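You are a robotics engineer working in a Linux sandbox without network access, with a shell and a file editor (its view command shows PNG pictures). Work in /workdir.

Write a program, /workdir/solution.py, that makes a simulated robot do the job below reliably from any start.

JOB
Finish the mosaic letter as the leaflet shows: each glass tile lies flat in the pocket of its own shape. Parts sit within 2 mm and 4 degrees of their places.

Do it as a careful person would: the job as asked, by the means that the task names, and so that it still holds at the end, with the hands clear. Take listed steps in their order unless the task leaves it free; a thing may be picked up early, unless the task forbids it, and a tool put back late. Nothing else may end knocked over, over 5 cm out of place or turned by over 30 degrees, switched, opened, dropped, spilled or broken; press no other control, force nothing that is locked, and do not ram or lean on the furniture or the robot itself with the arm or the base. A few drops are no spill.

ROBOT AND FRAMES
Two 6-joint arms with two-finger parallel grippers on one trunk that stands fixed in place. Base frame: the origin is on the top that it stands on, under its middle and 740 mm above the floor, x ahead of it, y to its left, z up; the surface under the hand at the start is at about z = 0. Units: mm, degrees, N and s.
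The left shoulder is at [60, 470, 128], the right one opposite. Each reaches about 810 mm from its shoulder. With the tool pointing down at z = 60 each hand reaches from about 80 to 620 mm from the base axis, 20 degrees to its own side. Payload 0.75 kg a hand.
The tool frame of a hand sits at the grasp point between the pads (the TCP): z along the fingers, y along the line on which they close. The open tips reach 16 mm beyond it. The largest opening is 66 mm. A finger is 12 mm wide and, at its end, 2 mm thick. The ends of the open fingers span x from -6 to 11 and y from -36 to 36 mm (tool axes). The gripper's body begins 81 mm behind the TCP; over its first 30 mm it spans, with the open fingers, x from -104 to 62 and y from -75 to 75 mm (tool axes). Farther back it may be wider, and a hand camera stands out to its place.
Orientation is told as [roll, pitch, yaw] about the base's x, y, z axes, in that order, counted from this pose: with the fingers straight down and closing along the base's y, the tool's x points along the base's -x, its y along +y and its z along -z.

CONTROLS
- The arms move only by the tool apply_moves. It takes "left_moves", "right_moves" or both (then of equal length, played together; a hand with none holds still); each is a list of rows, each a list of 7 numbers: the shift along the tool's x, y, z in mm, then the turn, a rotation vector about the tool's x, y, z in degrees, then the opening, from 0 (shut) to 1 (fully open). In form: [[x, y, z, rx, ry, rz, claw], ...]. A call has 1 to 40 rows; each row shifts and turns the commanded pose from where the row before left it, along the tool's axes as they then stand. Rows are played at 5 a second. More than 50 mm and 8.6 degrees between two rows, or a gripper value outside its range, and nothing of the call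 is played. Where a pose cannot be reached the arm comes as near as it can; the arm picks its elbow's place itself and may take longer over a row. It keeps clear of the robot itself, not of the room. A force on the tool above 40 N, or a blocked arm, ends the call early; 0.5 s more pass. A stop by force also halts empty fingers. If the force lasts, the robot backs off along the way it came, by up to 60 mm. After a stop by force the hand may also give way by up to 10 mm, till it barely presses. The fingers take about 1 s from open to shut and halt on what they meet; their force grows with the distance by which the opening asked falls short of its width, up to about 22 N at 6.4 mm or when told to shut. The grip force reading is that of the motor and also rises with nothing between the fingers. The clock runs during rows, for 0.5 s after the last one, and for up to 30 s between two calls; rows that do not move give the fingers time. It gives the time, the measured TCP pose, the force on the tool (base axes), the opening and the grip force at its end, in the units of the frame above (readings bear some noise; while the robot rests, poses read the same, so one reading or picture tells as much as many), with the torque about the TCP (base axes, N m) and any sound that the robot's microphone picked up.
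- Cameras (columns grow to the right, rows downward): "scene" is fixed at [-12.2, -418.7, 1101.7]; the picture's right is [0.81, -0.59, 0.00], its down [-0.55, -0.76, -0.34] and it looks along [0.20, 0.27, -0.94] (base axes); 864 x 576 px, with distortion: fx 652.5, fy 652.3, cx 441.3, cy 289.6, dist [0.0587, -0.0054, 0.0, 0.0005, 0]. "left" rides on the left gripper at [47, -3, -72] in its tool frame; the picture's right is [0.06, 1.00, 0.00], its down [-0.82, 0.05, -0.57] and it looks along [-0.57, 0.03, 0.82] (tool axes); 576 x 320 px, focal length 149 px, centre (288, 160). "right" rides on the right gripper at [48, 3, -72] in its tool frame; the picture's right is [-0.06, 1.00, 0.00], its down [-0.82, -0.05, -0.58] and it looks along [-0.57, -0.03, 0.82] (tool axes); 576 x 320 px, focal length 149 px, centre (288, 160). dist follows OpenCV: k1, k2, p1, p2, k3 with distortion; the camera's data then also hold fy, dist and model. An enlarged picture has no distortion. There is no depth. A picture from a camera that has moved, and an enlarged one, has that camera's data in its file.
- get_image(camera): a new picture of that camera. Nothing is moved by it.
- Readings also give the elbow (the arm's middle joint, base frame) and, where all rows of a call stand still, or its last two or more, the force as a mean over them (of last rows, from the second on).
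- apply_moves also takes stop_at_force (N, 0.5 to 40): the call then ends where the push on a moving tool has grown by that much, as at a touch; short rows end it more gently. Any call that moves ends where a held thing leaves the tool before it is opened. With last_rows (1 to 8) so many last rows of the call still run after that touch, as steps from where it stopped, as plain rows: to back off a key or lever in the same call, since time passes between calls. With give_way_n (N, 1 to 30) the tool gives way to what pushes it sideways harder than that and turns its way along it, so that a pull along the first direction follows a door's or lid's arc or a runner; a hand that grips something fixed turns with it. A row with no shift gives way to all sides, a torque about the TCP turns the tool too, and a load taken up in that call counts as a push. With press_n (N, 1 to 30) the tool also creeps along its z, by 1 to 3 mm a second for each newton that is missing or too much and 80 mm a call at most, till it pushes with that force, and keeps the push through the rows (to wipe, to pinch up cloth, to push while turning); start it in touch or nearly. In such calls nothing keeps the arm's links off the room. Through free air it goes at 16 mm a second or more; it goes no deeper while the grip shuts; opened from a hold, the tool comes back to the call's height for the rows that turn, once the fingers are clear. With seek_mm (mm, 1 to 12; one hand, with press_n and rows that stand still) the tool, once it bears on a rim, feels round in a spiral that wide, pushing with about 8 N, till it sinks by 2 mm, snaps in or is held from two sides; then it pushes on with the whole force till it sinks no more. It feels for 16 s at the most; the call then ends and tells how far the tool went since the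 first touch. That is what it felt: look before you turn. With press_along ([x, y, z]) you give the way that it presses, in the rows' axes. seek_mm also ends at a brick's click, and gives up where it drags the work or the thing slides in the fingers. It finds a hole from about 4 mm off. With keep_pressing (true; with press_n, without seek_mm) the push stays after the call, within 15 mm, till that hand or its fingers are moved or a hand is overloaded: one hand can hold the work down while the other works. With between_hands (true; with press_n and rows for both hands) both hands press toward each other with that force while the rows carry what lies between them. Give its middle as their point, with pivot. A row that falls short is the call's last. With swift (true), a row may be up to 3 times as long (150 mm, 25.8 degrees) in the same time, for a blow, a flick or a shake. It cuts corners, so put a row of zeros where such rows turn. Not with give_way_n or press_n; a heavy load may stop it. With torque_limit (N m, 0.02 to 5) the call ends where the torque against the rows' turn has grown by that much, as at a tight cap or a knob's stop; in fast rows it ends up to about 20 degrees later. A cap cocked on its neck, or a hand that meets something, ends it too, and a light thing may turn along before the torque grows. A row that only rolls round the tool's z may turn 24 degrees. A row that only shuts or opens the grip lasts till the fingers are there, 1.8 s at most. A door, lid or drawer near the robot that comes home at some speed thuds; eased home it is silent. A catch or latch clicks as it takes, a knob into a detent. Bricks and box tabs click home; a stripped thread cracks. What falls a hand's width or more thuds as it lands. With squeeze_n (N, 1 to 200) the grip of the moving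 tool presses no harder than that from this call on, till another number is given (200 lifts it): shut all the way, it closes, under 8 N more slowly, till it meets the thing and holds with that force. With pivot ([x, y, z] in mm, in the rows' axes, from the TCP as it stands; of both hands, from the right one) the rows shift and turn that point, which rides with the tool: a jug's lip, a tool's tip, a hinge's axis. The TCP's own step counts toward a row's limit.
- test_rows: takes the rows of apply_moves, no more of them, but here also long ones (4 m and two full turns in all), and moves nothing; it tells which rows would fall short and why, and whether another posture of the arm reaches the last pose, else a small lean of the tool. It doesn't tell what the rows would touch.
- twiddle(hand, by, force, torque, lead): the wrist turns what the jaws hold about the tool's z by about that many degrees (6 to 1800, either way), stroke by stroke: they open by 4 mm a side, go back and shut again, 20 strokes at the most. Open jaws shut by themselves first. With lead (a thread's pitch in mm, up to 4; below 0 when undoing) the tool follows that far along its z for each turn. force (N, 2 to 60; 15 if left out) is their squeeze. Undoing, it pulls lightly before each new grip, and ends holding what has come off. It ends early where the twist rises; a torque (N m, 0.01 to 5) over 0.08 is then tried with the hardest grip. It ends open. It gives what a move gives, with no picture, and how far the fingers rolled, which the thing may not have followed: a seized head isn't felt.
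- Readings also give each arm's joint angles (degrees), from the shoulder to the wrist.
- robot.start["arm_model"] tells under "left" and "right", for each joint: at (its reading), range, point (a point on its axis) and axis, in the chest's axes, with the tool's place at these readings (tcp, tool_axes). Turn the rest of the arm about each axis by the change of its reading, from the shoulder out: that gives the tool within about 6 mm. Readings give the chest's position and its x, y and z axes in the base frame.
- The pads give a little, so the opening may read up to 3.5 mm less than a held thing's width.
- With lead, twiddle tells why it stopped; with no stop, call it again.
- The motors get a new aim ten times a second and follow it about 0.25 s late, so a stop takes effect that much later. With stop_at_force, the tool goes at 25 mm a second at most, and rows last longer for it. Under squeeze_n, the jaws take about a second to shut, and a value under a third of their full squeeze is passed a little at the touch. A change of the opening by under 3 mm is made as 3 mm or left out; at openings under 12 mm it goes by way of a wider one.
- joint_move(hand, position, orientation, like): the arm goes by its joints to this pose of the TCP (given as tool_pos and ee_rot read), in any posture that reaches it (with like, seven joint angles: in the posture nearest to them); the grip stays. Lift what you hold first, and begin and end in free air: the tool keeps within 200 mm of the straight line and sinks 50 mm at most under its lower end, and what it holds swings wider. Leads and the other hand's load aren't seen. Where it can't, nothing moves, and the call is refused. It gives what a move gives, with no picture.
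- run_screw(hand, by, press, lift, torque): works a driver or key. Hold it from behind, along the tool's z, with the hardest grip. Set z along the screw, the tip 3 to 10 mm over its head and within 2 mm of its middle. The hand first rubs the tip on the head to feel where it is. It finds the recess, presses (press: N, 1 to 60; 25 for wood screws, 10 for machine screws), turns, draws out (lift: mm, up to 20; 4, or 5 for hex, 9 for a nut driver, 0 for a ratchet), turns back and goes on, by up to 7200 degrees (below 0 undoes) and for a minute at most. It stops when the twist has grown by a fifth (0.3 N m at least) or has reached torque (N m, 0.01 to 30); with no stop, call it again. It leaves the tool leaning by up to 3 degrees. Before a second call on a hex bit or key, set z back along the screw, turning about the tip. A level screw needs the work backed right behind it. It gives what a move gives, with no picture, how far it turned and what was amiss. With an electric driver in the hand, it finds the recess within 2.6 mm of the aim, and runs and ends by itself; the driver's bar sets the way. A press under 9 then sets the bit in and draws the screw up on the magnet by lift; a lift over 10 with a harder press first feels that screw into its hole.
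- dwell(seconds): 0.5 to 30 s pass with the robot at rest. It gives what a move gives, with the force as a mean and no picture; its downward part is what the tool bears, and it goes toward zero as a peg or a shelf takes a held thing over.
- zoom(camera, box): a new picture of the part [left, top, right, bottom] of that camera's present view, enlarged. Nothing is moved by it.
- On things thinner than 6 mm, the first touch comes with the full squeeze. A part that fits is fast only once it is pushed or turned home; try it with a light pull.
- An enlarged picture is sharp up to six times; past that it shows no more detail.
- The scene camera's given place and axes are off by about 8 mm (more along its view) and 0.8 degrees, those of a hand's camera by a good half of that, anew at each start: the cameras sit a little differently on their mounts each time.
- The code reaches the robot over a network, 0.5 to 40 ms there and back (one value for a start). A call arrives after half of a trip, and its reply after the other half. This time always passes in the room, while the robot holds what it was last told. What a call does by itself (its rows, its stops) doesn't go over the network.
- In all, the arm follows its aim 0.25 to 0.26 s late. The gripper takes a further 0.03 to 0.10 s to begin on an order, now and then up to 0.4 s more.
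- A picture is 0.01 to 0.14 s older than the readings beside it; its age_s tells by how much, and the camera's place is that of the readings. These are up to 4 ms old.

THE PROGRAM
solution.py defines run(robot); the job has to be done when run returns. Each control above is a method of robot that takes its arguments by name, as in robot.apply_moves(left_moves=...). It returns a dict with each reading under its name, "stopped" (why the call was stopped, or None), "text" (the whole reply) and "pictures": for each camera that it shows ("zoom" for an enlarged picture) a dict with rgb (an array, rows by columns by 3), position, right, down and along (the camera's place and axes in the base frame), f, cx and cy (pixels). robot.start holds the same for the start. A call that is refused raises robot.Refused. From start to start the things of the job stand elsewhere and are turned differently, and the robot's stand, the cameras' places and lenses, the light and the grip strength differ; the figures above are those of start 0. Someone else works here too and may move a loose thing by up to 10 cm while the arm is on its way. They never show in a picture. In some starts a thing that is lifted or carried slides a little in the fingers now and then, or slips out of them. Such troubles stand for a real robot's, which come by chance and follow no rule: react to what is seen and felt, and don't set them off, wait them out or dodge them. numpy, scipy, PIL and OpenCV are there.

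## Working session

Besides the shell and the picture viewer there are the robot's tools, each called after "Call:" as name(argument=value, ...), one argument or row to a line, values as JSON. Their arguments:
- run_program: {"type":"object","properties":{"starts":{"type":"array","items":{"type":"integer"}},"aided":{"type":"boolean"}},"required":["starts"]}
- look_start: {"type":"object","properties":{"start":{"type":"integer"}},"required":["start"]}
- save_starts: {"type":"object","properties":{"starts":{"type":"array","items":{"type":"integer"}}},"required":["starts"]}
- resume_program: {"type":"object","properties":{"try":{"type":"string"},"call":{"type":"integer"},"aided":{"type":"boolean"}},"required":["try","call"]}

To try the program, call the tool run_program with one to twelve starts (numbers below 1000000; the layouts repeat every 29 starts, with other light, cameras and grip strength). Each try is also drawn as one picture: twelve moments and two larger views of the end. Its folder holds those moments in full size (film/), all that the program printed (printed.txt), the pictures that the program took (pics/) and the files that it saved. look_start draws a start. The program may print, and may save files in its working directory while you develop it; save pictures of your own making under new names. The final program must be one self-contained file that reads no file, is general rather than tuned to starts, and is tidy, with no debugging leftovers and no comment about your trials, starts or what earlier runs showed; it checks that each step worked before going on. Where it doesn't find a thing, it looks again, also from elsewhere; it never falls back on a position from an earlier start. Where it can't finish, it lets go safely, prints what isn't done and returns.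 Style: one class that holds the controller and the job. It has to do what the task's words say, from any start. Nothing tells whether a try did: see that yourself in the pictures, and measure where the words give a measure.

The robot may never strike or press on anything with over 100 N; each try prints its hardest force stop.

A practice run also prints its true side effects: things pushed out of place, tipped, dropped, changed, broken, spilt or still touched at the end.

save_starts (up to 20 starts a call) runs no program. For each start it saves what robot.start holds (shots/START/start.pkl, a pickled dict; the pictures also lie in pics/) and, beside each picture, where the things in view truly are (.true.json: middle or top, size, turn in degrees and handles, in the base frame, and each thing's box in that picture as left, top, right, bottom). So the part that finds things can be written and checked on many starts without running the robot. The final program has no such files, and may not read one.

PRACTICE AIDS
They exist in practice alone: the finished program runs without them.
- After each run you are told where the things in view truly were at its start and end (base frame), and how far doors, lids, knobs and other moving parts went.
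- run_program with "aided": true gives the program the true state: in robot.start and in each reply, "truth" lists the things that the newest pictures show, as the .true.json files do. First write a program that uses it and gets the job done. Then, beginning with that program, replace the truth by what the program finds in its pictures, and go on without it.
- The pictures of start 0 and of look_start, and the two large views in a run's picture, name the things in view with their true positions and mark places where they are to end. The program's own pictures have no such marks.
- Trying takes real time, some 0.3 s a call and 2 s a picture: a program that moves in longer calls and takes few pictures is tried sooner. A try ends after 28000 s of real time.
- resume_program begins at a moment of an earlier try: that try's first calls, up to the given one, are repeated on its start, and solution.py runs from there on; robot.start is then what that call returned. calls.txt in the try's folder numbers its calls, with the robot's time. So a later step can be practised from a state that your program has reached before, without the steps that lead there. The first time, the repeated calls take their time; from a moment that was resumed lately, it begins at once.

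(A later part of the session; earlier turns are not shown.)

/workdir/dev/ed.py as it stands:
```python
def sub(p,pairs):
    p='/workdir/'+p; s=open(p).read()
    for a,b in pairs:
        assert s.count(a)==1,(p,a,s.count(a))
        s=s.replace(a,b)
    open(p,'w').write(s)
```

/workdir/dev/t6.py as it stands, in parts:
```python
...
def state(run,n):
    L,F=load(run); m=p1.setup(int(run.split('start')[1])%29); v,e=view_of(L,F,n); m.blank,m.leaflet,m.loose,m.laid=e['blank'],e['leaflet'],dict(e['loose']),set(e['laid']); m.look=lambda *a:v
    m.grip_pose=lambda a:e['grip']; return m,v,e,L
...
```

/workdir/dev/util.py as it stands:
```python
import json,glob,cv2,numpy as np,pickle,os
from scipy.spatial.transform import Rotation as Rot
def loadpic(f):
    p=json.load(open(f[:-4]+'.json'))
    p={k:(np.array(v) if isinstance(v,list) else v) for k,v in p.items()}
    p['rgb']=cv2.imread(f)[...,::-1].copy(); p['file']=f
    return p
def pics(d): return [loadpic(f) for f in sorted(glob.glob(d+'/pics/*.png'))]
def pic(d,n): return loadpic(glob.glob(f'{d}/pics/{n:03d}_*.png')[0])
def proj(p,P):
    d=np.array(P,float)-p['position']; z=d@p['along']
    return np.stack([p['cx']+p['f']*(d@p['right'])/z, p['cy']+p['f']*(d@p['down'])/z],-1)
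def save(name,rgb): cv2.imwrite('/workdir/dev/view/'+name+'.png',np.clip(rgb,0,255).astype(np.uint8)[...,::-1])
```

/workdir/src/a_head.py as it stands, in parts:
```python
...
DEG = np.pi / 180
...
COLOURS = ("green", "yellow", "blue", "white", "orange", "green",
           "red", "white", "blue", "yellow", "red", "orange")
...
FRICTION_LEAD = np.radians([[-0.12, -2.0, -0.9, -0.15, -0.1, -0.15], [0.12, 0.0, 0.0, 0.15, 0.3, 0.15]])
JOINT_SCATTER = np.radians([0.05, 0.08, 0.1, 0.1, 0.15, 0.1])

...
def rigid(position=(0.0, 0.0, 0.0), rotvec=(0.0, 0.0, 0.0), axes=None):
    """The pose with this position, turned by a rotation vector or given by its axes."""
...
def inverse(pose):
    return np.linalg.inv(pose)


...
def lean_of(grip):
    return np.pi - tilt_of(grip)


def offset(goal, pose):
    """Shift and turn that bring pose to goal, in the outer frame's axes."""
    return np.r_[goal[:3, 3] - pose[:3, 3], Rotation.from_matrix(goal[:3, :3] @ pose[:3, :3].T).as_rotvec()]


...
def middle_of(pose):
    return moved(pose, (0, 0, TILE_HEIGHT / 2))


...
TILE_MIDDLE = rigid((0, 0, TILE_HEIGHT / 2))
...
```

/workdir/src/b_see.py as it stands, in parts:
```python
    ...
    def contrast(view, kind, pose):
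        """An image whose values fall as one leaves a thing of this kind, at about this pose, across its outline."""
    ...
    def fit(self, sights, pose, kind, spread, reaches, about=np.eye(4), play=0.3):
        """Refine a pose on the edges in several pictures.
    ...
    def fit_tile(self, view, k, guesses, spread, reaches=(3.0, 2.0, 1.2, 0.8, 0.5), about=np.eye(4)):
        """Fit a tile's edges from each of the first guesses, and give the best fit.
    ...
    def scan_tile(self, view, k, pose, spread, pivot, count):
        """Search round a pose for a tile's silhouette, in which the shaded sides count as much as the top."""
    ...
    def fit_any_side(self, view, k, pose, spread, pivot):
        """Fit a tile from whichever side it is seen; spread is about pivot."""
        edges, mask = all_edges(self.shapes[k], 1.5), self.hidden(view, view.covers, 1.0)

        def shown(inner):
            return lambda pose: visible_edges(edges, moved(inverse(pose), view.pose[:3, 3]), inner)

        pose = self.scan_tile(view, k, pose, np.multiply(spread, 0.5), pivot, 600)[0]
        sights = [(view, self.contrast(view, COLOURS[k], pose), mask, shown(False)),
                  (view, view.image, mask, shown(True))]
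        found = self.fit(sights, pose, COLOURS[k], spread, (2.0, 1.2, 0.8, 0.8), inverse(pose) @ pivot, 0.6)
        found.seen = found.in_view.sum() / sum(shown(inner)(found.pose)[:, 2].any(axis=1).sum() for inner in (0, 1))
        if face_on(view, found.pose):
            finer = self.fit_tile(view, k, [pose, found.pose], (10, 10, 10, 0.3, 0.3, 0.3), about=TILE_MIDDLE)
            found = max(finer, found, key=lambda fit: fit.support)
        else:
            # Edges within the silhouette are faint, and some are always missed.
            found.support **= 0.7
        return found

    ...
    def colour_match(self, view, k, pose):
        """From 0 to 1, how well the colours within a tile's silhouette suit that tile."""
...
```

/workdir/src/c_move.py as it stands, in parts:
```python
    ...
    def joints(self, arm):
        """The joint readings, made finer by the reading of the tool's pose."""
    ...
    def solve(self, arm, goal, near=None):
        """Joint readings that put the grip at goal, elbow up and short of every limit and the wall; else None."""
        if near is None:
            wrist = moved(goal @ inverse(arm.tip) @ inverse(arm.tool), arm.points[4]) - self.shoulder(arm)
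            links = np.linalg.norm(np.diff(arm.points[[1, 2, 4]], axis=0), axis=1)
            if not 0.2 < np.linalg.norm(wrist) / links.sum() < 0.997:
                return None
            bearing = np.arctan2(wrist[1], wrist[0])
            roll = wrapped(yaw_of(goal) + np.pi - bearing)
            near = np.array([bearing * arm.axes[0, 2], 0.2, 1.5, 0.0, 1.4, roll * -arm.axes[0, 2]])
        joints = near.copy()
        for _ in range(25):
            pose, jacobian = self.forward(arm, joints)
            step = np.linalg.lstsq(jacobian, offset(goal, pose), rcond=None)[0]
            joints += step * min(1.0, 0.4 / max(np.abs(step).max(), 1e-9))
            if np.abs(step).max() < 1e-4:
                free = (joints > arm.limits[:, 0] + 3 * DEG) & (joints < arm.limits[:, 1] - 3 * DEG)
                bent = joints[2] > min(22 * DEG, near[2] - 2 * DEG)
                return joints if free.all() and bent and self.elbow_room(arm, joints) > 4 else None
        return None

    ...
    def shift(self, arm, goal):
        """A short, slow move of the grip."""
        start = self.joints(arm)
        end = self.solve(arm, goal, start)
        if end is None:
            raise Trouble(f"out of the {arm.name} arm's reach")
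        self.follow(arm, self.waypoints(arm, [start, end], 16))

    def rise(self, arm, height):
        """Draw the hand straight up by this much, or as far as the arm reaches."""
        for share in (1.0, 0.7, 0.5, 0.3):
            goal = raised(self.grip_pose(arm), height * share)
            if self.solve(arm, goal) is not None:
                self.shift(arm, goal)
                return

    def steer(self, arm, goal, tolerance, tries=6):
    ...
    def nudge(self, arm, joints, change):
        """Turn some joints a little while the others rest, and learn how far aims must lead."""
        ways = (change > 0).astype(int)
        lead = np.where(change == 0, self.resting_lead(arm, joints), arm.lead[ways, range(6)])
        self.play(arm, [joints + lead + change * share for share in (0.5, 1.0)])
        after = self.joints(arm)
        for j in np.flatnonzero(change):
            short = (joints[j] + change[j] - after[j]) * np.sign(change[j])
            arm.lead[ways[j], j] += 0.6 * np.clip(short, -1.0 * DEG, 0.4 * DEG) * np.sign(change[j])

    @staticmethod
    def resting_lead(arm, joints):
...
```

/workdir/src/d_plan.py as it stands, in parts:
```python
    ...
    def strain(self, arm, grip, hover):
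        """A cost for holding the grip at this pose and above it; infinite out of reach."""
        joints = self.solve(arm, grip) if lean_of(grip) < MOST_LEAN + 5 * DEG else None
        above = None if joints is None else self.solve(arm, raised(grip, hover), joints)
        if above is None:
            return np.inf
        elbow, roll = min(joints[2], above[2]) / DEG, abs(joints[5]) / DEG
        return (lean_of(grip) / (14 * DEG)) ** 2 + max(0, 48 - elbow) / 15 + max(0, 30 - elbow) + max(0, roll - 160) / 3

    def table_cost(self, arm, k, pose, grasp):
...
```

```bash
cd /workdir && awk '/DROPTEST 11/{f=1} f' runs/025_start10/log.txt | grep -v "glimpse\|RECOVER" | head -50 | cut -c1-150; grep -B6 "not where it was\|slid too far" runs/025_start19/log.txt runs/025_start3/log.txt runs/025_start12/log.txt -h| grep -v "glimpse\|RECOVER" | cut -c1-150
```

```text
1848 DROPTEST 11 [377 -31 80] blank frame [75 -117 80]
1850 TROUBLE dropped on purpose
1852   search [377 -30]
1854   spot #302-305 FALLEN 11:0.57(319,3,40,t38) 11:0.56(358,-7,55,t119) 11:0.81(225,-22,28,t50) 11:0.43(341,98,29,t90) 26s
1854 PLAN 11 orange [225 -22 28] left lean 4 stage 0 tilt 50 cost 3.2 -> [265 -135] (2s; real 2448)
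1883    fit #306 any orange s0.81 n73 z 37.5 tilt 62.2 d [8.1 -5.0 8.8 -12.7 -0.1 -8.9]
1883    fit #306 perched orange s0.63 n31 z 25.7 tilt 89.4 d [4.4 -1.3 -0.4 0.7 126.1 -127.3]
1883 PLAN 11 orange [221 -14 38] right lean 18 stage 0 tilt 62 cost 3.2 -> [295 -105] (2s; real 2465)
1898    fit #307 any orange s0.29 n34 z 39.9 tilt 73.3 d [-3.1 -2.5 1.0 -11.2 5.4 6.2]
1898    fit #307 perched orange s0.45 n32 z 48.7 tilt 122.5 d [2.1 -0.4 14.7 28.2 -127.2 49.3]
1898 TROUBLE tile 12 is not where it was
1906   search [221 -14]
1909   spot #309-310 close 11:0.61(363,-86) 1s
1909   spot #311-313 FALLEN 11:0.57(308,-6,47,t17) 11:0.68(374,-5,36,t0) 11:0.97(362,-88,13,t174) 18s
1909 PLAN 11 orange [362 -88 13] right lean 48 stage 1 tilt 174 cost 3.2 -> [310 -105] (3s; real 2511)
1928    fit #314 any orange s1.00 n104 z 13.2 tilt 178.6 d [-1.1 -0.8 -0.3 -1.8 -5.9 -0.3]
1929    steer [-2.9 -1.4 -12.3 -2.2 6.0 0.3] -> 1 True 0.6 [0.3 0.1 0.7 0.6 0.2 -0.2]
1931    steer [-1.8 -0.0 0.7 0.2 0.1 0.3] -> 1 True 0.7 [0.6 -0.4 -0.4 -0.2 -0.2 -0.2]
1932    fit #315 orange s0.97 n34 z 12.9 tilt 179.9 d [0.5 -0.6 0.1 -0.1 -0.0 0.0]
1932    load False [0.5 -0.5 -0.1 0.3 0.2 0.0] open 27.4/28.1 seen 0.39
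1934    route n20 zmax 45 mid-room 21 0.0s
1938    fit #316 orange s0.88 n50 z 42.9 tilt 88.7 d [-0.3 -0.4 0.1 -0.9 -0.3 0.5]
1938    fit #316 orange s1.00 n79 z 44.0 tilt 90.1 d [-0.5 0.5 11.8 0.5 -0.1 -0.0]
1938    load False [0.5 -0.5 -0.1 0.3 0.2 0.0] open 27.4/28.1 seen 0.88
1940    steer [0.3 -0.4 -0.8 -0.1 -0.1 0.0] -> 0 True 0.3 
1941    lower [-1.5 0.0 -1.0 -0.3 0.6 -0.1] F [-3.2, -4.0, 5.3]
1943 PLAN 11 orange [309 -105 19] right lean 43 stage 0 tilt 90 cost 3.2 -> [325 -120] (2s; real 2541)
1952    fit #317 any orange s0.89 n102 z 18.9 tilt 90.1 d [-1.1 0.0 0.5 0.1 -0.1 0.1]
1952    fit #317 perched orange s0.90 n104 z 19.5 tilt 90.2 d [5.4 2.6 7.2 76.3 -57.5 -57.6]
1958    steer [0.0 -0.2 -10.8 -0.3 -0.2 0.0] -> 2 True 0.3 [-0.0 -0.0 -0.9 -0.1 -0.2 0.6]
1959    steer [-0.7 -0.4 -0.5 -0.0 -0.0 0.2] -> 0 True 0.7 
1960 TROUBLE the fingers missed tile 12
1965   search [308 -104]
1970   spot #319-322 FALLEN 11:0.63(314,-8,55,t162) 11:0.63(348,-13,51,t100) 11:0.67(220,-39,33,t90) 11:0.53(369,-31,41,t90) 24s
1970   search [388 -104]
1986   spot #324-327 FALLEN 11:0.53(317,-10,44,t21) 11:0.57(353,-4,47,t69) 11:0.43(229,-21,39,t30) 11:0.41(292,25,43,t55) 23s
1986   search [228 -104]
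2001   spot #329-332 FALLEN 11:0.71(318,-3,43,t172) 11:0.64(354,-12,61,t110) 11:0.61(217,-32,19,t10) 11:0.90(325,-105,19,t90) 24s
2001 PLAN 11 orange [325 -105 19] right lean 43 stage 0 tilt 90 cost 3.2 -> [295 -105] (2s; real 2649)
2022    fit #333 any orange s1.00 n99 z 18.2 tilt 91.5 d [-1.7 -0.7 0.7 1.5 -0.9 0.5]
2023    steer [-1.4 0.2 -6.7 0.1 -0.0 -0.8] -> 1 True 0.4 [0.1 0.6 -0.3 0.3 -0.3 0.2]
2025    steer [2.0 -1.3 0.6 0.1 -0.2 -0.2] -> 1 True 0.6 [-0.6 -0.1 0.3 -0.0 -0.0 0.3]
2026 TROUBLE the fingers missed tile 12
2031   search [322 -106]
2033   spot #335-335 close 11:1.00(332,-82) 1s
2033 PLAN 11 orange [332 -82 0] right lean 0 stage 0 tilt 0 cost 0.0  (0s; real 2670)
2038    fit #336 orange s1.00 n105 z -0.3 tilt 0.0 d [-0.3 1.4 -0.3 0.0 0.0 -0.2]
2039    steer [0.9 2.7 -4.7 0.5 -0.0 0.3] -> 1 True 0.5 [0.3 1.2 3.1 0.5 -0.0 0.2]
2042    steer [-1.1 -0.8 -0.1 -0.1 -0.1 0.4] -> 2 True 0.6 [0.2 -0.5 0.3 0.2 -0.2 -0.2]
2043    fit #337 orange s0.97 n63 z 0.5 tilt 0.0 d [0.1 0.8 0.5 0.0 0.0 0.3]
 289   search [357 66]
 312   spot #82-83 FALLEN 3:0.55(496,-0,16,t93) 3:0.95(275,67,27,t0) 15s
 312 PLAN 3 white [275 67 27] left lean 0 stage 0 tilt 0 cost 0.2  (0s; real 471)
 325    fit #84 any white s0.64 n65 z 29.6 tilt 30.6 d [-1.2 0.8 2.7 30.6 0.2 0.6]
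 325    fit #84 perched white s0.63 n70 z 42.9 tilt 14.9 d [-4.5 -1.6 16.0 -10.3 -14.2 -110.9]
 325 TROUBLE tile 4 is not where it was
--
 475    fit #109 green s0.98 n64 z 0.5 tilt 0.2 d [-1.6 -2.6 4.0 0.2 -0.1 -0.5]
 475    load True [3.5 0.2 -3.7 -0.0 -0.5 0.7] open 38.0/38.7 seen 0.76
 477    route n9 zmax 70 mid-room 26 0.1s
 479    fit #110 green s0.98 n89 z 46.2 tilt 0.8 d [-0.0 0.0 -0.5 0.5 -0.2 -0.8]
 479    load True [3.6 0.2 -3.2 -0.0 -1.0 1.5] open 38.0/38.7 seen 0.74
 479    fit #110 pocket s0.95 n90 z -1.6 tilt 0.1 d [-1.4 -1.0 -1.6 0.1 0.0 -0.3]
 479 TROUBLE tile 6 has slid too far in the fingers
--
 688   search [232 -40]
 690   spot #142-142 FALLEN 7:0.98(233,-57,32,t7) 4s
 690 PLAN 7 white [233 -57 32] right lean 6 stage 0 tilt 7 cost 0.0 -> [130 -60] (1s; real 969)
 700    fit #143 any white s0.66 n71 z 42.4 tilt 7.6 d [-4.6 1.7 10.6 -1.0 5.6 -10.1]
 700    fit #143 perched white s0.68 n102 z 47.4 tilt 58.1 d [-3.4 -1.2 15.2 -52.9 -24.0 8.1]
 700 TROUBLE tile 8 is not where it was
--
 457    load True [-0.9 0.1 -0.2 0.1 0.7 -0.6] open 37.8/38.8 seen 0.79
 458    steer [-0.1 -0.2 -0.9 -0.1 0.1 -0.2] -> 0 True 0.4 
 460    lower [-0.8 1.3 0.1 0.6 0.5 0.1] F [-3.8, 1.9, 11.2]
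 462 PLAN 3 white [279 271 13] left lean 48 stage 1 tilt 180 cost 0.2 -> [295 300] (5s; real 663)
 469    fit #101 any white s0.45 n48 z 17.7 tilt 169.8 d [-8.9 -2.7 -4.7 0.8 10.2 -5.9]
 469    fit #101 perched white s0.46 n48 z 0.6 tilt 8.7 d [-13.3 -10.5 0.6 -0.0 9.2 -61.7]
 469 TROUBLE tile 4 is not where it was
--
 214    load True [-0.4 0.1 0.7 0.1 -1.8 -0.2] open 39.2/40.3 seen 0.73
 216    steer [0.5 -2.5 0.0 -0.3 0.2 -0.4] -> 1 True 0.5 [0.5 -1.0 0.2 0.1 0.1 -0.2]
 218    lower [-0.4 -0.4 -0.2 -0.8 -0.0 0.0] F [-1.5, -6.8, 6.0]
 220 PLAN 2 blue [145 -1 0] left lean 0 stage 0 tilt 0 cost 0.0  (1s; real 335)
 228    fit #65 blue s0.24 n8 z -0.0 tilt 0.0 d [17.5 47.4 -0.0 0.0 -0.0 -73.0]
 228    fit #65 perched blue s0.06 n7 z -2.8 tilt 3.5 d [5.0 6.2 -2.8 2.3 3.1 -87.7]
 228 TROUBLE tile 3 is not where it was
```

```bash
cd /workdir/dev && python3 - <<'E'
from ed import sub
sub('src/b_see.py',[
('''        pose = self.scan_tile(view, k, pose, np.multiply(spread, 0.5), pivot, 600)[0]
        sights = [(view, self.contrast(view, COLOURS[k], pose), mask, shown(False)),
                  (view, view.image, mask, shown(True))]
        found = self.fit(sights, pose, COLOURS[k], spread, (2.0, 1.2, 0.8, 0.8), inverse(pose) @ pivot, 0.6)
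''','''        guesses = [pose, self.scan_tile(view, k, pose, np.multiply(spread, 0.5), pivot, 600)[0]]
        sights = [(view, self.contrast(view, COLOURS[k], pose), mask, shown(False)),
                  (view, view.image, mask, shown(True))]
        found = max((self.fit(sights, guess, COLOURS[k], spread, (3.0, 2.0, 1.2, 0.8, 0.8), inverse(guess) @ pivot, 0.6)
                     for guess in guesses), key=lambda fit: fit.support)
'''),
("self.fit_tile(view, k, [pose, found.pose], (10, 10, 10, 0.3, 0.3, 0.3), about=TILE_MIDDLE)","self.fit_tile(view, k, [*guesses, found.pose], (10, 10, 10, 0.3, 0.3, 0.3), about=TILE_MIDDLE)"),
])
sub('src/a_head.py',[
('''JOINT_SCATTER =''','''# How much more or less that may be learnt to be; beyond that, the hand is taken to press on something.
LEAD_PLAY = np.radians([[0.6, 1.7, 1.2, 0.8, 0.7, 1.0], [0.6, 0.7, 1.0, 0.6, 0.7, 1.2]])
JOINT_SCATTER ='''),
])
sub('src/c_move.py',[
('''                bent = joints[2] > min(22 * DEG, near[2] - 2 * DEG)
''','''                bent = (joints[[2, 4]] > np.minimum((22 * DEG, 14 * DEG), near[[2, 4]] - 2 * DEG)).all()
'''),
('''        """Joint readings that put the grip at goal, elbow up and short of every limit and the wall; else None."""''',
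'''        """Joint readings that put the grip at goal, elbow and wrist bent, short of limits and the wall; else None."""'''),
('''            if self.solve(arm, goal) is not None:
                self.shift(arm, goal)
                return
''','''            if self.solve(arm, goal, self.joints(arm)) is not None:
                self.shift(arm, goal)
                return
'''),
('''0.4 * DEG) * np.sign(change[j])
''','''0.4 * DEG) * np.sign(change[j])
        arm.lead = np.clip(arm.lead, FRICTION_LEAD - LEAD_PLAY, FRICTION_LEAD + LEAD_PLAY)
'''),
])
sub('src/d_plan.py',[
('''        elbow, roll = min(joints[2], above[2]) / DEG, abs(joints[5]) / DEG
        return (lean_of(grip) / (14 * DEG)) ** 2 + max(0, 48 - elbow) / 15 + max(0, 30 - elbow) + max(0, roll - 160) / 3
''','''        elbow, wrist, roll = *np.minimum(joints, above)[[2, 4]] / DEG, abs(joints[5]) / DEG
        return (lean_of(grip) / (14 * DEG)) ** 2 + max(0, 48 - elbow) / 15 + max(0, 30 - elbow) \\
            + max(0, 30 - wrist) / 2 + max(0, roll - 160) / 3
''')])
E
cd ..; bash dev/build.sh dev/dbg.py dev/s6.py; cd dev; python3 - <<'E'
from t7 import *
for run,k,ns in [('025_start10',3,[137,141,145,149,154,190]),('025_start19',3,[84]),('025_start19',7,[143]),('025_start3',3,[101]),('025_start12',5,[109]),('025_start10',2,[96,105,110])]:
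    for n in ns:
        m,v,e,L=state(run,n); ex=m.loose[k]; f=m.fit_any_side(v,k,ex,(8, 8, 6, 0.12, 0.12, 0.2), rigid(middle_of(ex))); print(run,n,'%.2f'%f.support,np.r_[offset(f.pose,ex)[:3],offset(f.pose,ex)[3:]/DEG].round(1),m.colour_match(v,k,f.pose))
E
```

```text
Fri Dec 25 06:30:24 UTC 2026
025_start10 137 0.96 [-0.8  0.3  0.2  0.2  0.  -0.2] 1.0
025_start10 141 0.98 [-0.3  0.2  0.2  0.2 -0.1 -0. ] 1.0
025_start10 145 0.96 [-0.2  0.5  0.1  0.2 -0.1 -0.1] 1.0
025_start10 149 0.96 [-0.6  0.7  0.2  0.2  0.  -0.1] 1.0
025_start10 154 0.97 [ 0.   0.2  0.2  0.2 -0.1 -0.1] 1.0
025_start10 190 0.93 [-0.5 -0.5 -0.5  0.5  1.5 -0.5] 1.0
025_start19 84 1.00 [ 1.6 -0.5 -0.1  0.2 -0.4  0. ] 1.0
025_start19 143 0.93 [-1.5  3.3  0.4  7.6 -0.   2.5] 1.0
025_start3 101 1.00 [-0.4 -0.5  0.1  0.2 -0.5  0.4] 0.598595142364502
025_start12 109 0.87 [ 8.6  5.5 -3.5 -1.3  1.2 -4.4] 1.0
025_start10 96 1.00 [ 0.1  0.4 -0.  -3.9  2.7 -0.1] 1.0
025_start10 105 1.00 [-0.7  0.1 -1.7  0.5 -1.5 -0.3] 1.0
025_start10 110 1.00 [ 0.7  0.9 -1.1  0.9  0.6  0.3] 1.0
```

```bash
cd /workdir/dev && cat p1.py | tail -22; export OMP_NUM_THREADS=1; (python3 p1.py $(seq 0 14) > /tmp/p1a.txt &  python3 p1.py $(seq 15 28) > /tmp/p1b.txt; wait); cat /tmp/p1a.txt /tmp/p1b.txt | cut -c1-200
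```

```text
    sizes=np.array([np.ptp(sh,axis=0)[::-1] for sh in m.shapes])
    for t in T:
        if t['name']=='glass tile':
            d=np.linalg.norm(sizes-t['size'][:2],axis=1)
            for k in m.loose: d[k]+=1.5
            k=int(d.argmin()); sh=m.shapes[k]
            m.loose[k]=flat_pose(*t['centre'][:2],0,(t['yaw']+90)*DEG)@rigid((*-(sh.min(0)+sh.max(0))/2,0))
    return m
if __name__=='__main__':
  for s in map(int,sys.argv[1:]):
    m=setup(s); out=[]; t0=time.time()
    for k in range(12):
        o='%d'%k
        for it in range(3):
            if k not in m.loose: o+='?'; break
            m.turns[k]+=1; p=m.plan(k)
            if p is None: o+='!!!(%.0f,%.0f)'%tuple(m.loose[k][:2,3]); break
            arm,g,spot=p; lean=round(lean_of(g.pose)/DEG); o+=arm.name[0].upper()+('~%d'%lean if lean else '')
            if spot is None: break
            m.loose[k]=spot; o+='>'
        m.loose.pop(k,None); m.laid.add(k); out.append(o)
    print(s,m.blank[:2,3],*out,'%.0fs'%(time.time()-t0),flush=True)
0 [ 302. -110.] 0R 1L 2R 3L 4R 5L~12 6R 7R 8L>R 9R~12 10L>R 11R 7s
1 [252. -10.] 0L 1L 2R~12 3L 4R 5L 6R 7R 8L 9L>R 10L>R 11? 7s
2 [302.  90.] 0R>L 1L 2R>L 3L 4R>L 5L 6R 7R 8L 9L 10L 11R 10s
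3 [302.  90.] 0R>L 1L 2L 3L 4R>L 5L 6R 7R 8L 9L 10L 11L 8s
4 [302. -10.] 0R>L 1L 2L 3L 4R 5L~12 6R 7R 8L~12 9L>R 10L>R 11R 10s
5 [252.  40.] 0R>L 1L 2R>L 3L 4R 5L 6R 7R 8L 9L 10L~12 11R 7s
6 [302. -10.] 0R>L 1L 2R~12 3L 4R 5L 6R 7R 8L~12 9L>R 10L>R 11R 10s
7 [302.  90.] 0R>L 1L 2R>L 3L 4R>L 5L 6R 7R 8L 9L 10L 11R 10s
8 [302. 140.] 0R>L 1L 2R>L 3L 4R>L 5L 6R~12 7R~12 8L 9L 10L 11R>L 11s
9 [302. -10.] 0R>L 1L 2R~12 3L 4R 5L 6R 7R 8L~12 9L>R 10L>R 11R~12 9s
10 [302.  90.] 0R>L 1L 2R>L 3L 4R>L 5L 6R 7R 8L 9L 10L 11R 9s
11 [252. -60.] 0R 1L 2R 3L 4R 5L 6R 7R 8L>R 9L>R 10L>R 11R 8s
12 [302. -10.] 0R>L 1L 2R>L 3L 4R 5L 6R 7R 8L~12 9L>R 10L>R 11R 12s
13 [302.  90.] 0R>L 1L~12 2R>L 3L 4R>L 5L 6R 7R 8L 9L 10L 11R 9s
14 [302. 140.] 0R>L 1L 2L~12 3L 4R>L 5L 6R>R~12 7R~12 8L 9L 10L 11L 9s
15 [302.  40.] 0R>L 1L 2R>L 3L 4R~12 5L 6R 7R 8L 9L 10L~12 11R 8s
16 [ 302. -110.] 0R 1L 2R 3L 4R 5R 6? 7R 8R 9L>R 10L>R 11R 7s
17 [302.  90.] 0R>L 1L 2R>L 3L 4L~12 5L 6R 7R 8L 9L 10L 11R 8s
18 [252. 140.] 0L 1L 2R>L 3L 4R>L 5L 6R~12 7R~12 8L 9L 10L 11L 8s
19 [302. -10.] 0R>L 1L 2R~12 3L 4R 5L 6R 7R 8L~12 9L>R 10L>R 11R 9s
20 [302.  90.] 0R>L 1L 2R>L 3L 4R>L 5L 6R 7R 8L 9L 10? 11R 8s
21 [302. -10.] 0R>L 1L 2R~12 3L 4R 5L 6R 7R 8L~12 9L>R 10L>R 11R 10s
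22 [302. -10.] 0R>L 1L 2R~12 3L 4R 5L 6R 7R 8L~12 9L>R 10L>R 11R 10s
23 [302.  90.] 0R>L 1L 2R>L 3L 4R~12>L 5L 6R 7R 8L 9L 10L 11R 10s
24 [252. -10.] 0R>L 1L 2R~12 3L 4R 5L 6R 7R~12 8L 9L>R 10L>R 11R 10s
25 [ 302. -110.] 0R 1L 2R 3L 4R 5R 6R 7R 8L>R 9L>R 10L>R 11R 9s
26 [302. -10.] 0R>L 1L 2R~12 3L 4R 5L 6R 7R 8L~12 9L>R 10R 11R 8s
27 [302. -10.] 0R>L 1L 2R~12 3L 4R 5L 6R 7R 8L>L~12 9L>R 10R~12 11R 9s
28 [302.  40.] 0R>L 1L 2R>L 3L 4L 5L 6R 7R 8L 9L~12 10L~12 11R 7s
```

Call:
run_program(
  starts=[12,6,23,14],
  aided=true,
)

```text
start 12: the program ran to its end; ended at 1019 s after 779 calls; force stops 1, the hardest at 44 N; side effects: none; picture: runs/026_start12/film.png
truly, at the start (base frame, mm): glass tile middle [249.0, -183.0, 7.0], turned -145.0 degrees; glass tile middle [160.0, 359.0, 7.0], turned -65.0 degrees; glass tile middle [99.0, -198.0, 7.0], turned -6.0 degrees; glass tile middle [291.0, 208.0, 7.0], turned 101.0 degrees; glass tile middle [300.0, -336.0, 7.0], turned 116.0 degrees; glass tile middle [130.0, 84.0, 7.0], turned 147.0 degrees; glass tile middle [186.0, -272.0, 7.0], turned -82.0 degrees; glass tile middle [459.0, -341.0, 7.0], turned -168.0 degrees; glass tile middle [371.0, 381.0, 7.0], turned 90.0 degrees; glass tile middle [288.0, 288.0, 7.0], turned 98.0 degrees; glass tile middle [151.0, 183.0, 7.0], turned -167.0 degrees; glass tile middle [130.0, -84.0, 7.0], turned -37.0 degrees; mosaic letter blank middle [302.0, -10.0, 16.0], turned -90.0 degrees; leaflet middle [567.0, 29.0, 133.0], turned -90.0 degrees
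truly, at the end (base frame, mm): glass tile middle [380.0, 72.0, 33.0], turned -91.0 degrees; glass tile middle [346.0, 74.0, 33.0], turned -90.0 degrees; glass tile middle [310.0, 73.0, 33.0], turned -91.0 degrees; glass tile middle [270.0, 68.0, 33.0], turned -91.0 degrees; glass tile middle [241.0, 44.0, 33.0], turned -91.0 degrees; glass tile middle [225.0, 18.0, 33.0], turned -91.0 degrees; glass tile middle [223.0, -16.0, 33.0], turned -91.0 degrees; glass tile middle [233.0, -61.0, 33.0], turned -91.0 degrees; glass tile middle [270.0, -85.0, 33.0], turned -91.0 degrees; glass tile middle [318.0, -95.0, 33.0], turned -91.0 degrees; glass tile middle [355.0, -96.0, 33.0], turned -91.0 degrees; glass tile middle [386.0, -96.0, 33.0], turned -91.0 degrees; glue bottle middle [600.0, 560.0, 88.0], turned -80.0 degrees; masking tape middle [600.0, -580.0, 13.0], turned -40.0 degrees
dropped on purpose; looking again
dropped on purpose; looking again
dropped on purpose; looking again
dropped on purpose; looking again
dropped on purpose; looking again
dropped on purpose; looking again
the fingers do not get down beside tile 6; looking again
the left arm stopped in row 1 (left hand): the force on the tool passed its limit at 44 N (the readings are from after the stop); the commanded pose is now the measured one; looking again
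dropped on purpose; looking again
dropped on purpose; looking again
dropped on purpose; looking again
dropped on purpose; looking again
dropped on purpose; looking again
dropped on purpose; looking again
All twelve tiles lie flat in their pockets.

start 6: the program ran to its end; ended at 1394 s after 1366 calls; force stops 0; side effects: none; picture: runs/026_start6/film.png
truly, at the start (base frame, mm): glass tile middle [479.0, -351.0, 7.0], turned 29.0 degrees; glass tile middle [319.0, 389.0, 7.0], turned 70.0 degrees; glass tile middle [422.0, -223.0, 7.0], turned 24.0 degrees; glass tile middle [348.0, 203.0, 7.0], turned 147.0 degrees; glass tile middle [315.0, -193.0, 7.0], turned 54.0 degrees; glass tile middle [149.0, 163.0, 7.0], turned -130.0 degrees; glass tile middle [231.0, -238.0, 7.0], turned -97.0 degrees; glass tile middle [158.0, -356.0, 7.0], turned -51.0 degrees; glass tile middle [255.0, 226.0, 7.0], turned 79.0 degrees; glass tile middle [162.0, 344.0, 7.0], turned -138.0 degrees; glass tile middle [241.0, 307.0, 7.0], turned 120.0 degrees; glass tile middle [396.0, -402.0, 7.0], turned -169.0 degrees; mosaic letter blank middle [302.0, -10.0, 16.0], turned -90.0 degrees; leaflet middle [577.0, -54.0, 133.0], turned -92.0 degrees
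truly, at the end (base frame, mm): glass tile middle [380.0, 73.0, 33.0], turned -92.0 degrees; glass tile middle [346.0, 73.0, 33.0], turned -91.0 degrees; glass tile middle [308.0, 73.0, 33.0], turned -91.0 degrees; glass tile middle [268.0, 68.0, 33.0], turned -91.0 degrees; glass tile middle [240.0, 44.0, 33.0], turned -91.0 degrees; glass tile middle [68.0, -7.0, 7.0], turned -137.0 degrees; glass tile middle [231.0, -238.0, 7.0], turned -97.0 degrees; glass tile middle [158.0, -356.0, 7.0], turned -51.0 degrees; glass tile middle [255.0, 226.0, 7.0], turned 79.0 degrees; glass tile middle [162.0, 344.0, 7.0], turned -138.0 degrees; glass tile middle [241.0, 307.0, 7.0], turned 120.0 degrees; glass tile middle [396.0, -402.0, 7.0], turned -169.0 degrees; glue bottle middle [600.0, 560.0, 88.0], turned -80.0 degrees; masking tape middle [600.0, -580.0, 13.0], turned -40.0 degrees
dropped on purpose; looking again
dropped on purpose; looking again
dropped on purpose; looking again
dropped on purpose; looking again
dropped on purpose; looking again
dropped on purpose; looking again
tile 6 is not seen between the fingers; looking again
tile 6 cannot be reached; looking again
tile 6 cannot be reached; looking again
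tile 6 cannot be reached; looking again
tile 6 cannot be reached; looking again
tile 6 cannot be reached; looking again
tile 6 cannot be reached; looking again
tile 6 cannot be reached; looking again
tile 6 cannot be reached; looking again
tile 6 cannot be reached; looking again
tile 6 cannot be reached; looking again
tile 6 cannot be reached; looking again
tile 6 cannot be reached; looking again
tile 6 cannot be reached; looking again
tile 6 cannot be reached; looking again
tile 6 cannot be reached; looking again
tile 6 cannot be reached; looking again
tile 6 cannot be reached; looking again
tile 6 cannot be reached; looking again
tile 6 cannot be reached; looking again
tile 6 cannot be reached; looking again
tile 6 cannot be reached; looking again
tile 6 cannot be reached; looking again
tile 6 cannot be reached; looking again
tile 6 cannot be reached; looking again
tile 6 cannot be reached; looking again
tile 6 cannot be reached; looking again
tile 6 cannot be reached; looking again
tile 6 cannot be reached; looking again
Giving up: tile 6 could not be laid.
Not done: these tiles are not in their pockets: 6 (green), 7 (red), 8 (white), 9 (blue), 10 (yellow), 11 (red), 12 (orange).

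start 23: the program ran to its end; ended at 1300 s after 958 calls; force stops 1, the hardest at 47 N; side effects: none; picture: runs/026_start23/film.png
truly, at the start (base frame, mm): glass tile middle [369.0, -394.0, 7.0], turned -43.0 degrees; glass tile middle [335.0, 556.0, 7.0], turned 154.0 degrees; glass tile middle [411.0, -120.0, 7.0], turned 175.0 degrees; glass tile middle [248.0, 423.0, 7.0], turned 29.0 degrees; glass tile middle [528.0, -139.0, 7.0], turned 93.0 degrees; glass tile middle [76.0, 313.0, 7.0], turned 96.0 degrees; glass tile middle [356.0, -303.0, 7.0], turned 157.0 degrees; glass tile middle [238.0, -93.0, 7.0], turned -154.0 degrees; glass tile middle [352.0, 350.0, 7.0], turned 26.0 degrees; glass tile middle [255.0, 251.0, 7.0], turned -49.0 degrees; glass tile middle [433.0, 488.0, 7.0], turned -83.0 degrees; glass tile middle [247.0, -229.0, 7.0], turned 12.0 degrees; mosaic letter blank middle [302.0, 90.0, 16.0], turned -90.0 degrees; leaflet middle [569.0, 127.0, 133.0], turned -95.0 degrees
truly, at the end (base frame, mm): glass tile middle [380.0, 172.0, 33.0], turned -90.0 degrees; glass tile middle [346.0, 173.0, 33.0], turned -90.0 degrees; glass tile middle [309.0, 173.0, 33.0], turned -90.0 degrees; glass tile middle [268.0, 167.0, 33.0], turned -90.0 degrees; glass tile middle [241.0, 143.0, 33.0], turned -90.0 degrees; glass tile middle [225.0, 117.0, 33.0], turned -90.0 degrees; glass tile middle [223.0, 82.0, 33.0], turned -90.0 degrees; glass tile middle [233.0, 38.0, 33.0], turned -90.0 degrees; glass tile middle [270.0, 15.0, 33.0], turned -90.0 degrees; glass tile middle [318.0, 6.0, 33.0], turned -91.0 degrees; glass tile middle [355.0, 5.0, 33.0], turned -90.0 degrees; glass tile middle [387.0, 5.0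, 33.0], turned -91.0 degrees; masking tape middle [600.0, -480.0, 13.0], turned -40.0 degrees; glue bottle middle [600.0, 660.0, 88.0], turned -80.0 degrees; mosaic letter blank middle [302.0, 89.0, 16.0], turned -90.0 degrees; leaflet middle [569.0, 127.0, 133.0], turned -95.0 degrees
tile 1 is not where it was; looking again
dropped on purpose; looking again
dropped on purpose; looking again
the left arm stopped in row 4 (left hand): the held thing left the tool; the commanded pose is now the measured one; looking again
dropped on purpose; looking again
dropped on purpose; looking again
dropped on purpose; looking again
dropped on purpose; looking again
the right arm stopped in row 4 (right hand): the held thing left the tool; the commanded pose is now the measured one; looking again
dropped on purpose; looking again
dropped on purpose; looking again
dropped on purpose; looking again
the fingers do not get down beside tile 9; looking again
the fingers do not get down beside tile 9; looking again
the fingers do not get down beside tile 9; looking again
the fingers do not get down beside tile 9; looking again
dropped on purpose; looking again
dropped on purpose; looking again
the fingers do not get down beside tile 11; looking again
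the fingers do not get down beside tile 11; looking again
the left arm stopped in row 1 (left hand): the force on the tool passed its limit at 47 N (the readings are from after the stop); the commanded pose is now the measured one; looking again
dropped on purpose; looking again
All twelve tiles lie flat in their pockets.

start 14: the program ran to its end; ended at 1714 s after 1139 calls; force stops 0; side effects: none; picture: runs/026_start14/film.png
truly, at the start (base frame, mm): glass tile middle [134.0, -289.0, 7.0], turned 173.0 degrees; glass tile middle [304.0, 378.0, 7.0], turned 49.0 degrees; glass tile middle [399.0, -18.0, 7.0], turned -14.0 degrees; glass tile middle [273.0, 476.0, 7.0], turned 80.0 degrees; glass tile middle [377.0, -152.0, 7.0], turned -152.0 degrees; glass tile middle [391.0, 360.0, 7.0], turned -174.0 degrees; glass tile middle [248.0, -233.0, 7.0], turned 53.0 degrees; glass tile middle [261.0, -90.0, 7.0], turned 122.0 degrees; glass tile middle [65.0, 244.0, 7.0], turned -1.0 degrees; glass tile middle [207.0, 570.0, 7.0], turned -13.0 degrees; glass tile middle [394.0, 467.0, 7.0], turned -77.0 degrees; glass tile middle [132.0, -66.0, 7.0], turned 107.0 degrees; masking tape middle [600.0, -430.0, 13.0], turned -40.0 degrees; mosaic letter blank middle [302.0, 140.0, 16.0], turned -90.0 degrees; leaflet middle [576.0, 137.0, 133.0], turned -93.0 degrees; glue bottle middle [600.0, 710.0, 88.0], turned -80.0 degrees
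truly, at the end (base frame, mm): glass tile middle [378.0, 223.0, 33.0], turned -91.0 degrees; glass tile middle [344.0, 223.0, 33.0], turned -91.0 degrees; glass tile middle [307.0, 224.0, 33.0], turned -91.0 degrees; glass tile middle [268.0, 218.0, 33.0], turned -91.0 degrees; glass tile middle [239.0, 195.0, 33.0], turned -90.0 degrees; glass tile middle [223.0, 169.0, 33.0], turned -90.0 degrees; glass tile middle [222.0, 135.0, 33.0], turned -91.0 degrees; glass tile middle [231.0, 91.0, 33.0], turned -91.0 degrees; glass tile middle [267.0, 66.0, 33.0], turned -91.0 degrees; glass tile middle [315.0, 57.0, 33.0], turned -91.0 degrees; glass tile middle [353.0, 56.0, 33.0], turned -91.0 degrees; glass tile middle [383.0, 56.0, 33.0], turned -91.0 degrees; mosaic letter blank middle [300.0, 140.0, 16.0], turned -91.0 degrees; masking tape middle [600.0, -430.0, 13.0], turned -40.0 degrees; glue bottle middle [600.0, 710.0, 88.0], turned -80.0 degrees; leaflet middle [577.0, 137.0, 133.0], turned -93.0 degrees
the right arm stopped in row 1 (right hand): the held thing left the tool; the commanded pose is now the measured one; looking again
dropped on purpose; looking again
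dropped on purpose; looking again
dropped on purpose; looking again
dropped on purpose; looking again
dropped on purpose; looking again
out of the right arm's reach; looking again
the fingers missed tile 5; looking again
tile 5 is not where it was; looking again
the left arm stopped in row 9 (left hand): the held thing left the tool; the commanded pose is now the measured one; looking again
the fingers do not get down beside tile 6; looking again
the fingers do not get down beside tile 6; looking again
the fingers do not get down beside tile 6; looking again
the fingers do not get down beside tile 6; looking again
the left arm stopped in row 6 (left hand): the held thing left the tool; the commanded pose is now the measured one; looking again
the left arm stopped in row 8 (left hand): the held thing left the tool; the commanded pose is now the measured one; looking again
dropped on purpose; looking again
dropped on purpose; looking again
dropped on purpose; looking again
dropped on purpose; looking again
dropped on purpose; looking again
dropped on purpose; looking again
All twelve tiles lie flat in their pockets.
```

```bash
cd /workdir; f() { awk "/DROPTEST $2 /{f=1} f" runs/026_start$1/log.txt | grep -v "glimpse\|RECOVER\|route n" | head -$3 | cut -c1-140; echo; }; f 6 5 16; f 12 5 42; f 23 8 36
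```

```text
 674 DROPTEST 5 [206 48 74] blank frame [-98 57 74]
 676 TROUBLE dropped on purpose
 678   search [207 47]
 683   spot #127-127 close 5:0.84(71,-8) 1s
 683   spot #128-131 FALLEN 5:0.90(71,-8,0,t0) 5:0.45(71,9,17,t94) 5:0.51(81,15,20,t90) 5:0.64(69,-5,13,t180) 22s
 701 PLAN 5 green [71 -8 0] right lean 48 stage 0 tilt 0 cost 0.7 -> [130 45] (17s; real 879)
 711    fit #132 green s0.81 n71 z -0.1 tilt 0.0 d [-1.2 -1.1 -0.1 0.0 -0.0 -0.2]
 711    fit #132 perched green s0.97 n133 z 0.1 tilt 0.3 d [-0.9 0.3 0.1 0.3 -0.3 -46.7]
 716    steer [-1.1 0.7 -7.9 0.3 0.2 0.2] -> 1 True 0.7 [-0.0 -1.3 -1.4 -0.0 0.2 0.1]
 719    steer [-0.6 -0.2 1.1 -0.1 0.3 -0.0] -> 2 True 0.5 [0.3 0.2 -0.3 0.0 0.1 -0.0]
 720    fit #133 green s0.42 n34 z 1.3 tilt 0.3 d [0.5 -0.8 1.3 -0.1 -0.3 -0.3]
 720    fit #133 green s0.91 n52 z -0.1 tilt 0.8 d [-1.2 -3.7 -0.1 -0.7 0.2 -0.0]
 720    load False [0.8 -0.7 1.9 -0.1 -0.2 -0.2] open 37.4/38.7 seen 0.66
 720 TROUBLE tile 6 is not seen between the fingers
 725   search [70 -8]
 731   spot #135-135 close 5:0.88(70,-8) 1s

 413 DROPTEST 5 [189 40 70] blank frame [-119 47 70]
 415 TROUBLE dropped on purpose
 417   search [190 40]
 421   spot #98-98 FALLEN 5:1.00(136,10,13,t180) 4s
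 421 PLAN 5 green [136 10 13] left lean 0 stage 2 tilt 180 cost 0.7 -> [130 45] (8s; real 570)
 432    fit #99 any green s1.00 n114 z 12.4 tilt 179.8 d [0.1 -0.8 0.6 -0.0 -0.2 -0.1]
 434    steer [-0.6 -1.7 -7.1 -0.4 0.1 0.3] -> 2 True 0.6 [0.6 -1.4 2.6 -0.4 -0.2 -0.1]
 435    steer [-0.5 -0.1 0.0 -0.0 0.0 0.0] -> 0 True 0.5 
 436    fit #100 green s1.00 n86 z 12.4 tilt 179.9 d [-0.3 -0.0 0.6 0.1 -0.1 -0.5]
 436    load True [0.8 0.1 0.3 -0.0 0.1 -0.6] open 38.5/38.7 seen 0.69
 440    fit #101 green s1.00 n87 z 39.2 tilt 179.4 d [-0.1 0.0 0.4 0.6 -0.2 0.2]
 440    load True [0.7 0.1 0.6 -0.1 -0.5 -0.4] open 38.5/38.7 seen 0.69
 441    steer [-0.6 -0.3 -1.4 -0.1 0.2 0.1] -> 0 True 0.5 
 442    lower [0.5 1.5 -0.8 0.7 -0.1 -0.2] F [-0.9, -3.0, 5.2]
 445 PLAN 5 green [131 46 13] left lean 48 stage 1 tilt 180 cost 0.7 -> [100 105] (7s; real 592)
 452    fit #102 any green s1.00 n100 z 11.9 tilt 178.3 d [0.6 0.7 1.1 -0.1 1.7 -0.2]
 453    steer [-0.6 -1.9 -8.5 -0.1 0.3 0.2] -> 1 True 0.9 [-0.9 -1.0 -0.6 -0.2 0.5 0.2]
 454    steer [0.1 -0.9 -0.2 0.1 0.3 0.3] -> 0 True 0.9 
 456    fit #103 green s0.98 n62 z 13.0 tilt 179.9 d [-0.4 1.0 0.0 -0.0 -0.1 -0.1]
 456    load True [1.2 0.0 0.4 -0.1 0.1 -0.4] open 39.2/38.7 seen 0.73
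 461    fit #104 green s1.00 n85 z 40.2 tilt 91.0 d [-0.1 0.3 0.8 -1.1 0.4 0.0]
 461    load True [0.7 0.2 1.1 -0.1 1.3 -0.3] open 39.2/38.7 seen 0.73
 463    steer [-0.6 0.4 -0.5 0.3 -0.1 -0.2] -> 0 True 0.3 
 464    lower [0.4 0.3 0.3 0.3 0.2 0.2] F [-2.0, 9.4, 6.8]
 466 PLAN 5 green [100 105 15] left lean 51 stage 0 tilt 90 cost 0.7 -> [130 90] (2s; real 613)
 476    fit #105 any green s0.98 n126 z 14.8 tilt 89.3 d [-6.5 8.2 -2.9 4.6 3.0 -0.6]
 477    steer [-9.8 -0.2 -8.6 0.3 -0.1 -5.1] -> 1 True 0.9 [-1.3 -0.4 -0.9 0.3 0.1 -0.1]
 486    steer [-0.9 -0.7 -4.0 0.4 0.1 -0.0] -> 9 False 3.7 [-1.5 0.4 -3.7 0.7 0.1 -0.2]
 486 TROUBLE the fingers do not get down beside tile 6
 488 TROUBLE the left arm stopped in row 1 (left hand): the force on the tool passed its limit at 44 N (the readings are from after the stop
 492   search [90 107]
 495   spot #107-109 FALLEN 5:0.89(88,109,15,t90) 5:0.77(97,120,15,t90) 5:0.63(89,126,21,t90) 17s
 495 PLAN 5 green [88 109 15] left lean 51 stage 0 tilt 90 cost 0.7 -> [85 135] (3s; real 656)
 512    fit #110 any green s1.00 n119 z 14.6 tilt 89.5 d [0.8 -0.2 -1.8 0.8 0.1 -0.4]
 513    steer [-0.2 -1.8 -1.7 -0.5 0.2 -0.7] -> 1 True 0.9 [0.1 -1.7 5.5 -0.4 -0.2 -0.6]
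 523    steer [0.5 0.7 -3.4 0.1 0.4 -0.0] -> 9 False 3.2 [-0.0 0.6 -3.2 0.5 -0.1 0.1]
 524    fit #111 green s0.87 n55 z 14.9 tilt 90.1 d [2.5 -2.6 -1.7 0.1 0.3 -0.3]
 524    fit #111 green s0.90 n55 z 14.7 tilt 85.1 d [2.6 -2.4 -1.3 5.8 -1.5 -0.3]
 524    load True [0.7 -0.4 0.5 0.4 0.9 0.2] open 38.9/38.7 seen 0.71
 531    fit #112 green s0.84 n52 z 22.1 tilt 0.8 d [0.0 -0.6 1.0 0.4 0.0 -0.1]
 531    fit #112 green s1.00 n63 z 21.9 tilt 1.4 d [0.0 -0.3 0.8 1.3 -0.2 -0.2]
 531    load True [0.9 -0.3 -0.3 0.5 2.1 0.6] open 38.9/38.7 seen 0.72

 675 DROPTEST 8 [307 68 72] blank frame [1 -21 72]
 677 TROUBLE dropped on purpose
 679   search [307 67]
 684   spot #130-130 close 8:1.00(318,61) 1s
 684 PLAN 8 blue [318 61 11] left lean 0 stage 0 tilt 0 cost 1.2  (0s; real 839)
 689    fit #131 any blue s1.00 n115 z 11.7 tilt 1.1 d [-0.8 -1.2 0.9 0.7 0.9 -1.9]
 690    steer [0.6 -1.5 -2.3 -0.0 -0.2 -2.0] -> 1 True 1.0 [-0.2 -1.5 0.4 -0.2 -0.1 0.0]
 699    steer [-2.0 1.9 -9.1 0.7 0.6 0.0] -> 9 False 8.9 [-2.0 1.5 -8.9 1.1 0.6 -0.1]
 699 TROUBLE the fingers do not get down beside tile 9
 704   search [318 60]
 708   spot #133-134 close 8:1.00(317,61) 1s
 708 PLAN 8 blue [317 61 11] left lean 0 stage 0 tilt 0 cost 1.2  (0s; real 871)
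 713    fit #135 any blue s1.00 n115 z 12.2 tilt 0.5 d [-0.2 -2.2 1.2 0.4 0.4 -2.1]
 716    steer [4.4 -2.9 0.8 -0.2 -0.2 -1.8] -> 3 True 0.9 [-0.1 1.5 -0.6 0.3 0.1 0.1]
 726    steer [0.4 -0.2 -9.1 0.6 0.4 -0.2] -> 9 False 9.0 [-1.2 1.9 -9.0 0.9 0.5 -0.1]
 726 TROUBLE the fingers do not get down beside tile 9
 730   search [319 59]
 734   spot #137-138 close 8:1.00(317,61) 1s
 734 PLAN 8 blue [317 61 11] left lean 12 stage 0 tilt 0 cost 1.2  (0s; real 902)
 739    fit #139 any blue s0.98 n146 z 11.7 tilt 1.8 d [-0.5 -2.1 0.8 1.0 1.5 -2.8]
 740    steer [3.0 -2.0 6.0 -0.7 -0.7 -2.9] -> 1 True 0.6 [-0.5 -1.0 2.0 0.1 0.3 -0.1]
 750    steer [-1.4 1.5 -9.2 1.2 0.3 0.4] -> 9 False 9.9 [-1.7 2.2 -9.9 0.6 0.2 0.3]
 750 TROUBLE the fingers do not get down beside tile 9
 754   search [320 59]
 759   spot #141-142 close 8:1.00(317,61) 1s
 759 PLAN 8 blue [317 61 11] left lean 0 stage 0 tilt 0 cost 1.2  (0s; real 932)
 764    fit #143 any blue s1.00 n115 z 12.1 tilt 0.4 d [-0.3 -1.5 1.1 0.3 0.3 -2.0]
 766    steer [4.4 -1.0 -1.9 0.2 0.1 -2.2] -> 2 True 1.3 [-1.9 -0.1 0.4 0.4 0.2 -0.2]
 776    steer [-0.5 2.1 -9.4 1.0 0.9 -0.3] -> 9 False 9.1 [-1.0 2.6 -9.1 0.9 0.4 0.3]
 776 TROUBLE the fingers do not get down beside tile 9
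 780   search [318 59]
 785   spot #145-146 close 8:1.00(316,58) 1s
 785 PLAN 8 blue [316 58 11] NONE (0s; real 971)
 785 DRAG 8 left lean 0 [45 0 0]
 787    fit #147 any blue s0.98 n113 z 12.4 tilt 1.3 d [2.2 0.5 1.4 -0.7 -1.1 0.6]
 792    steer [3.6 -1.0 -8.3 -0.4 0.2 -0.2] -> 3 True 0.6 [-0.2 -1.0 0.8 0.1 0.2 -0.5]
```

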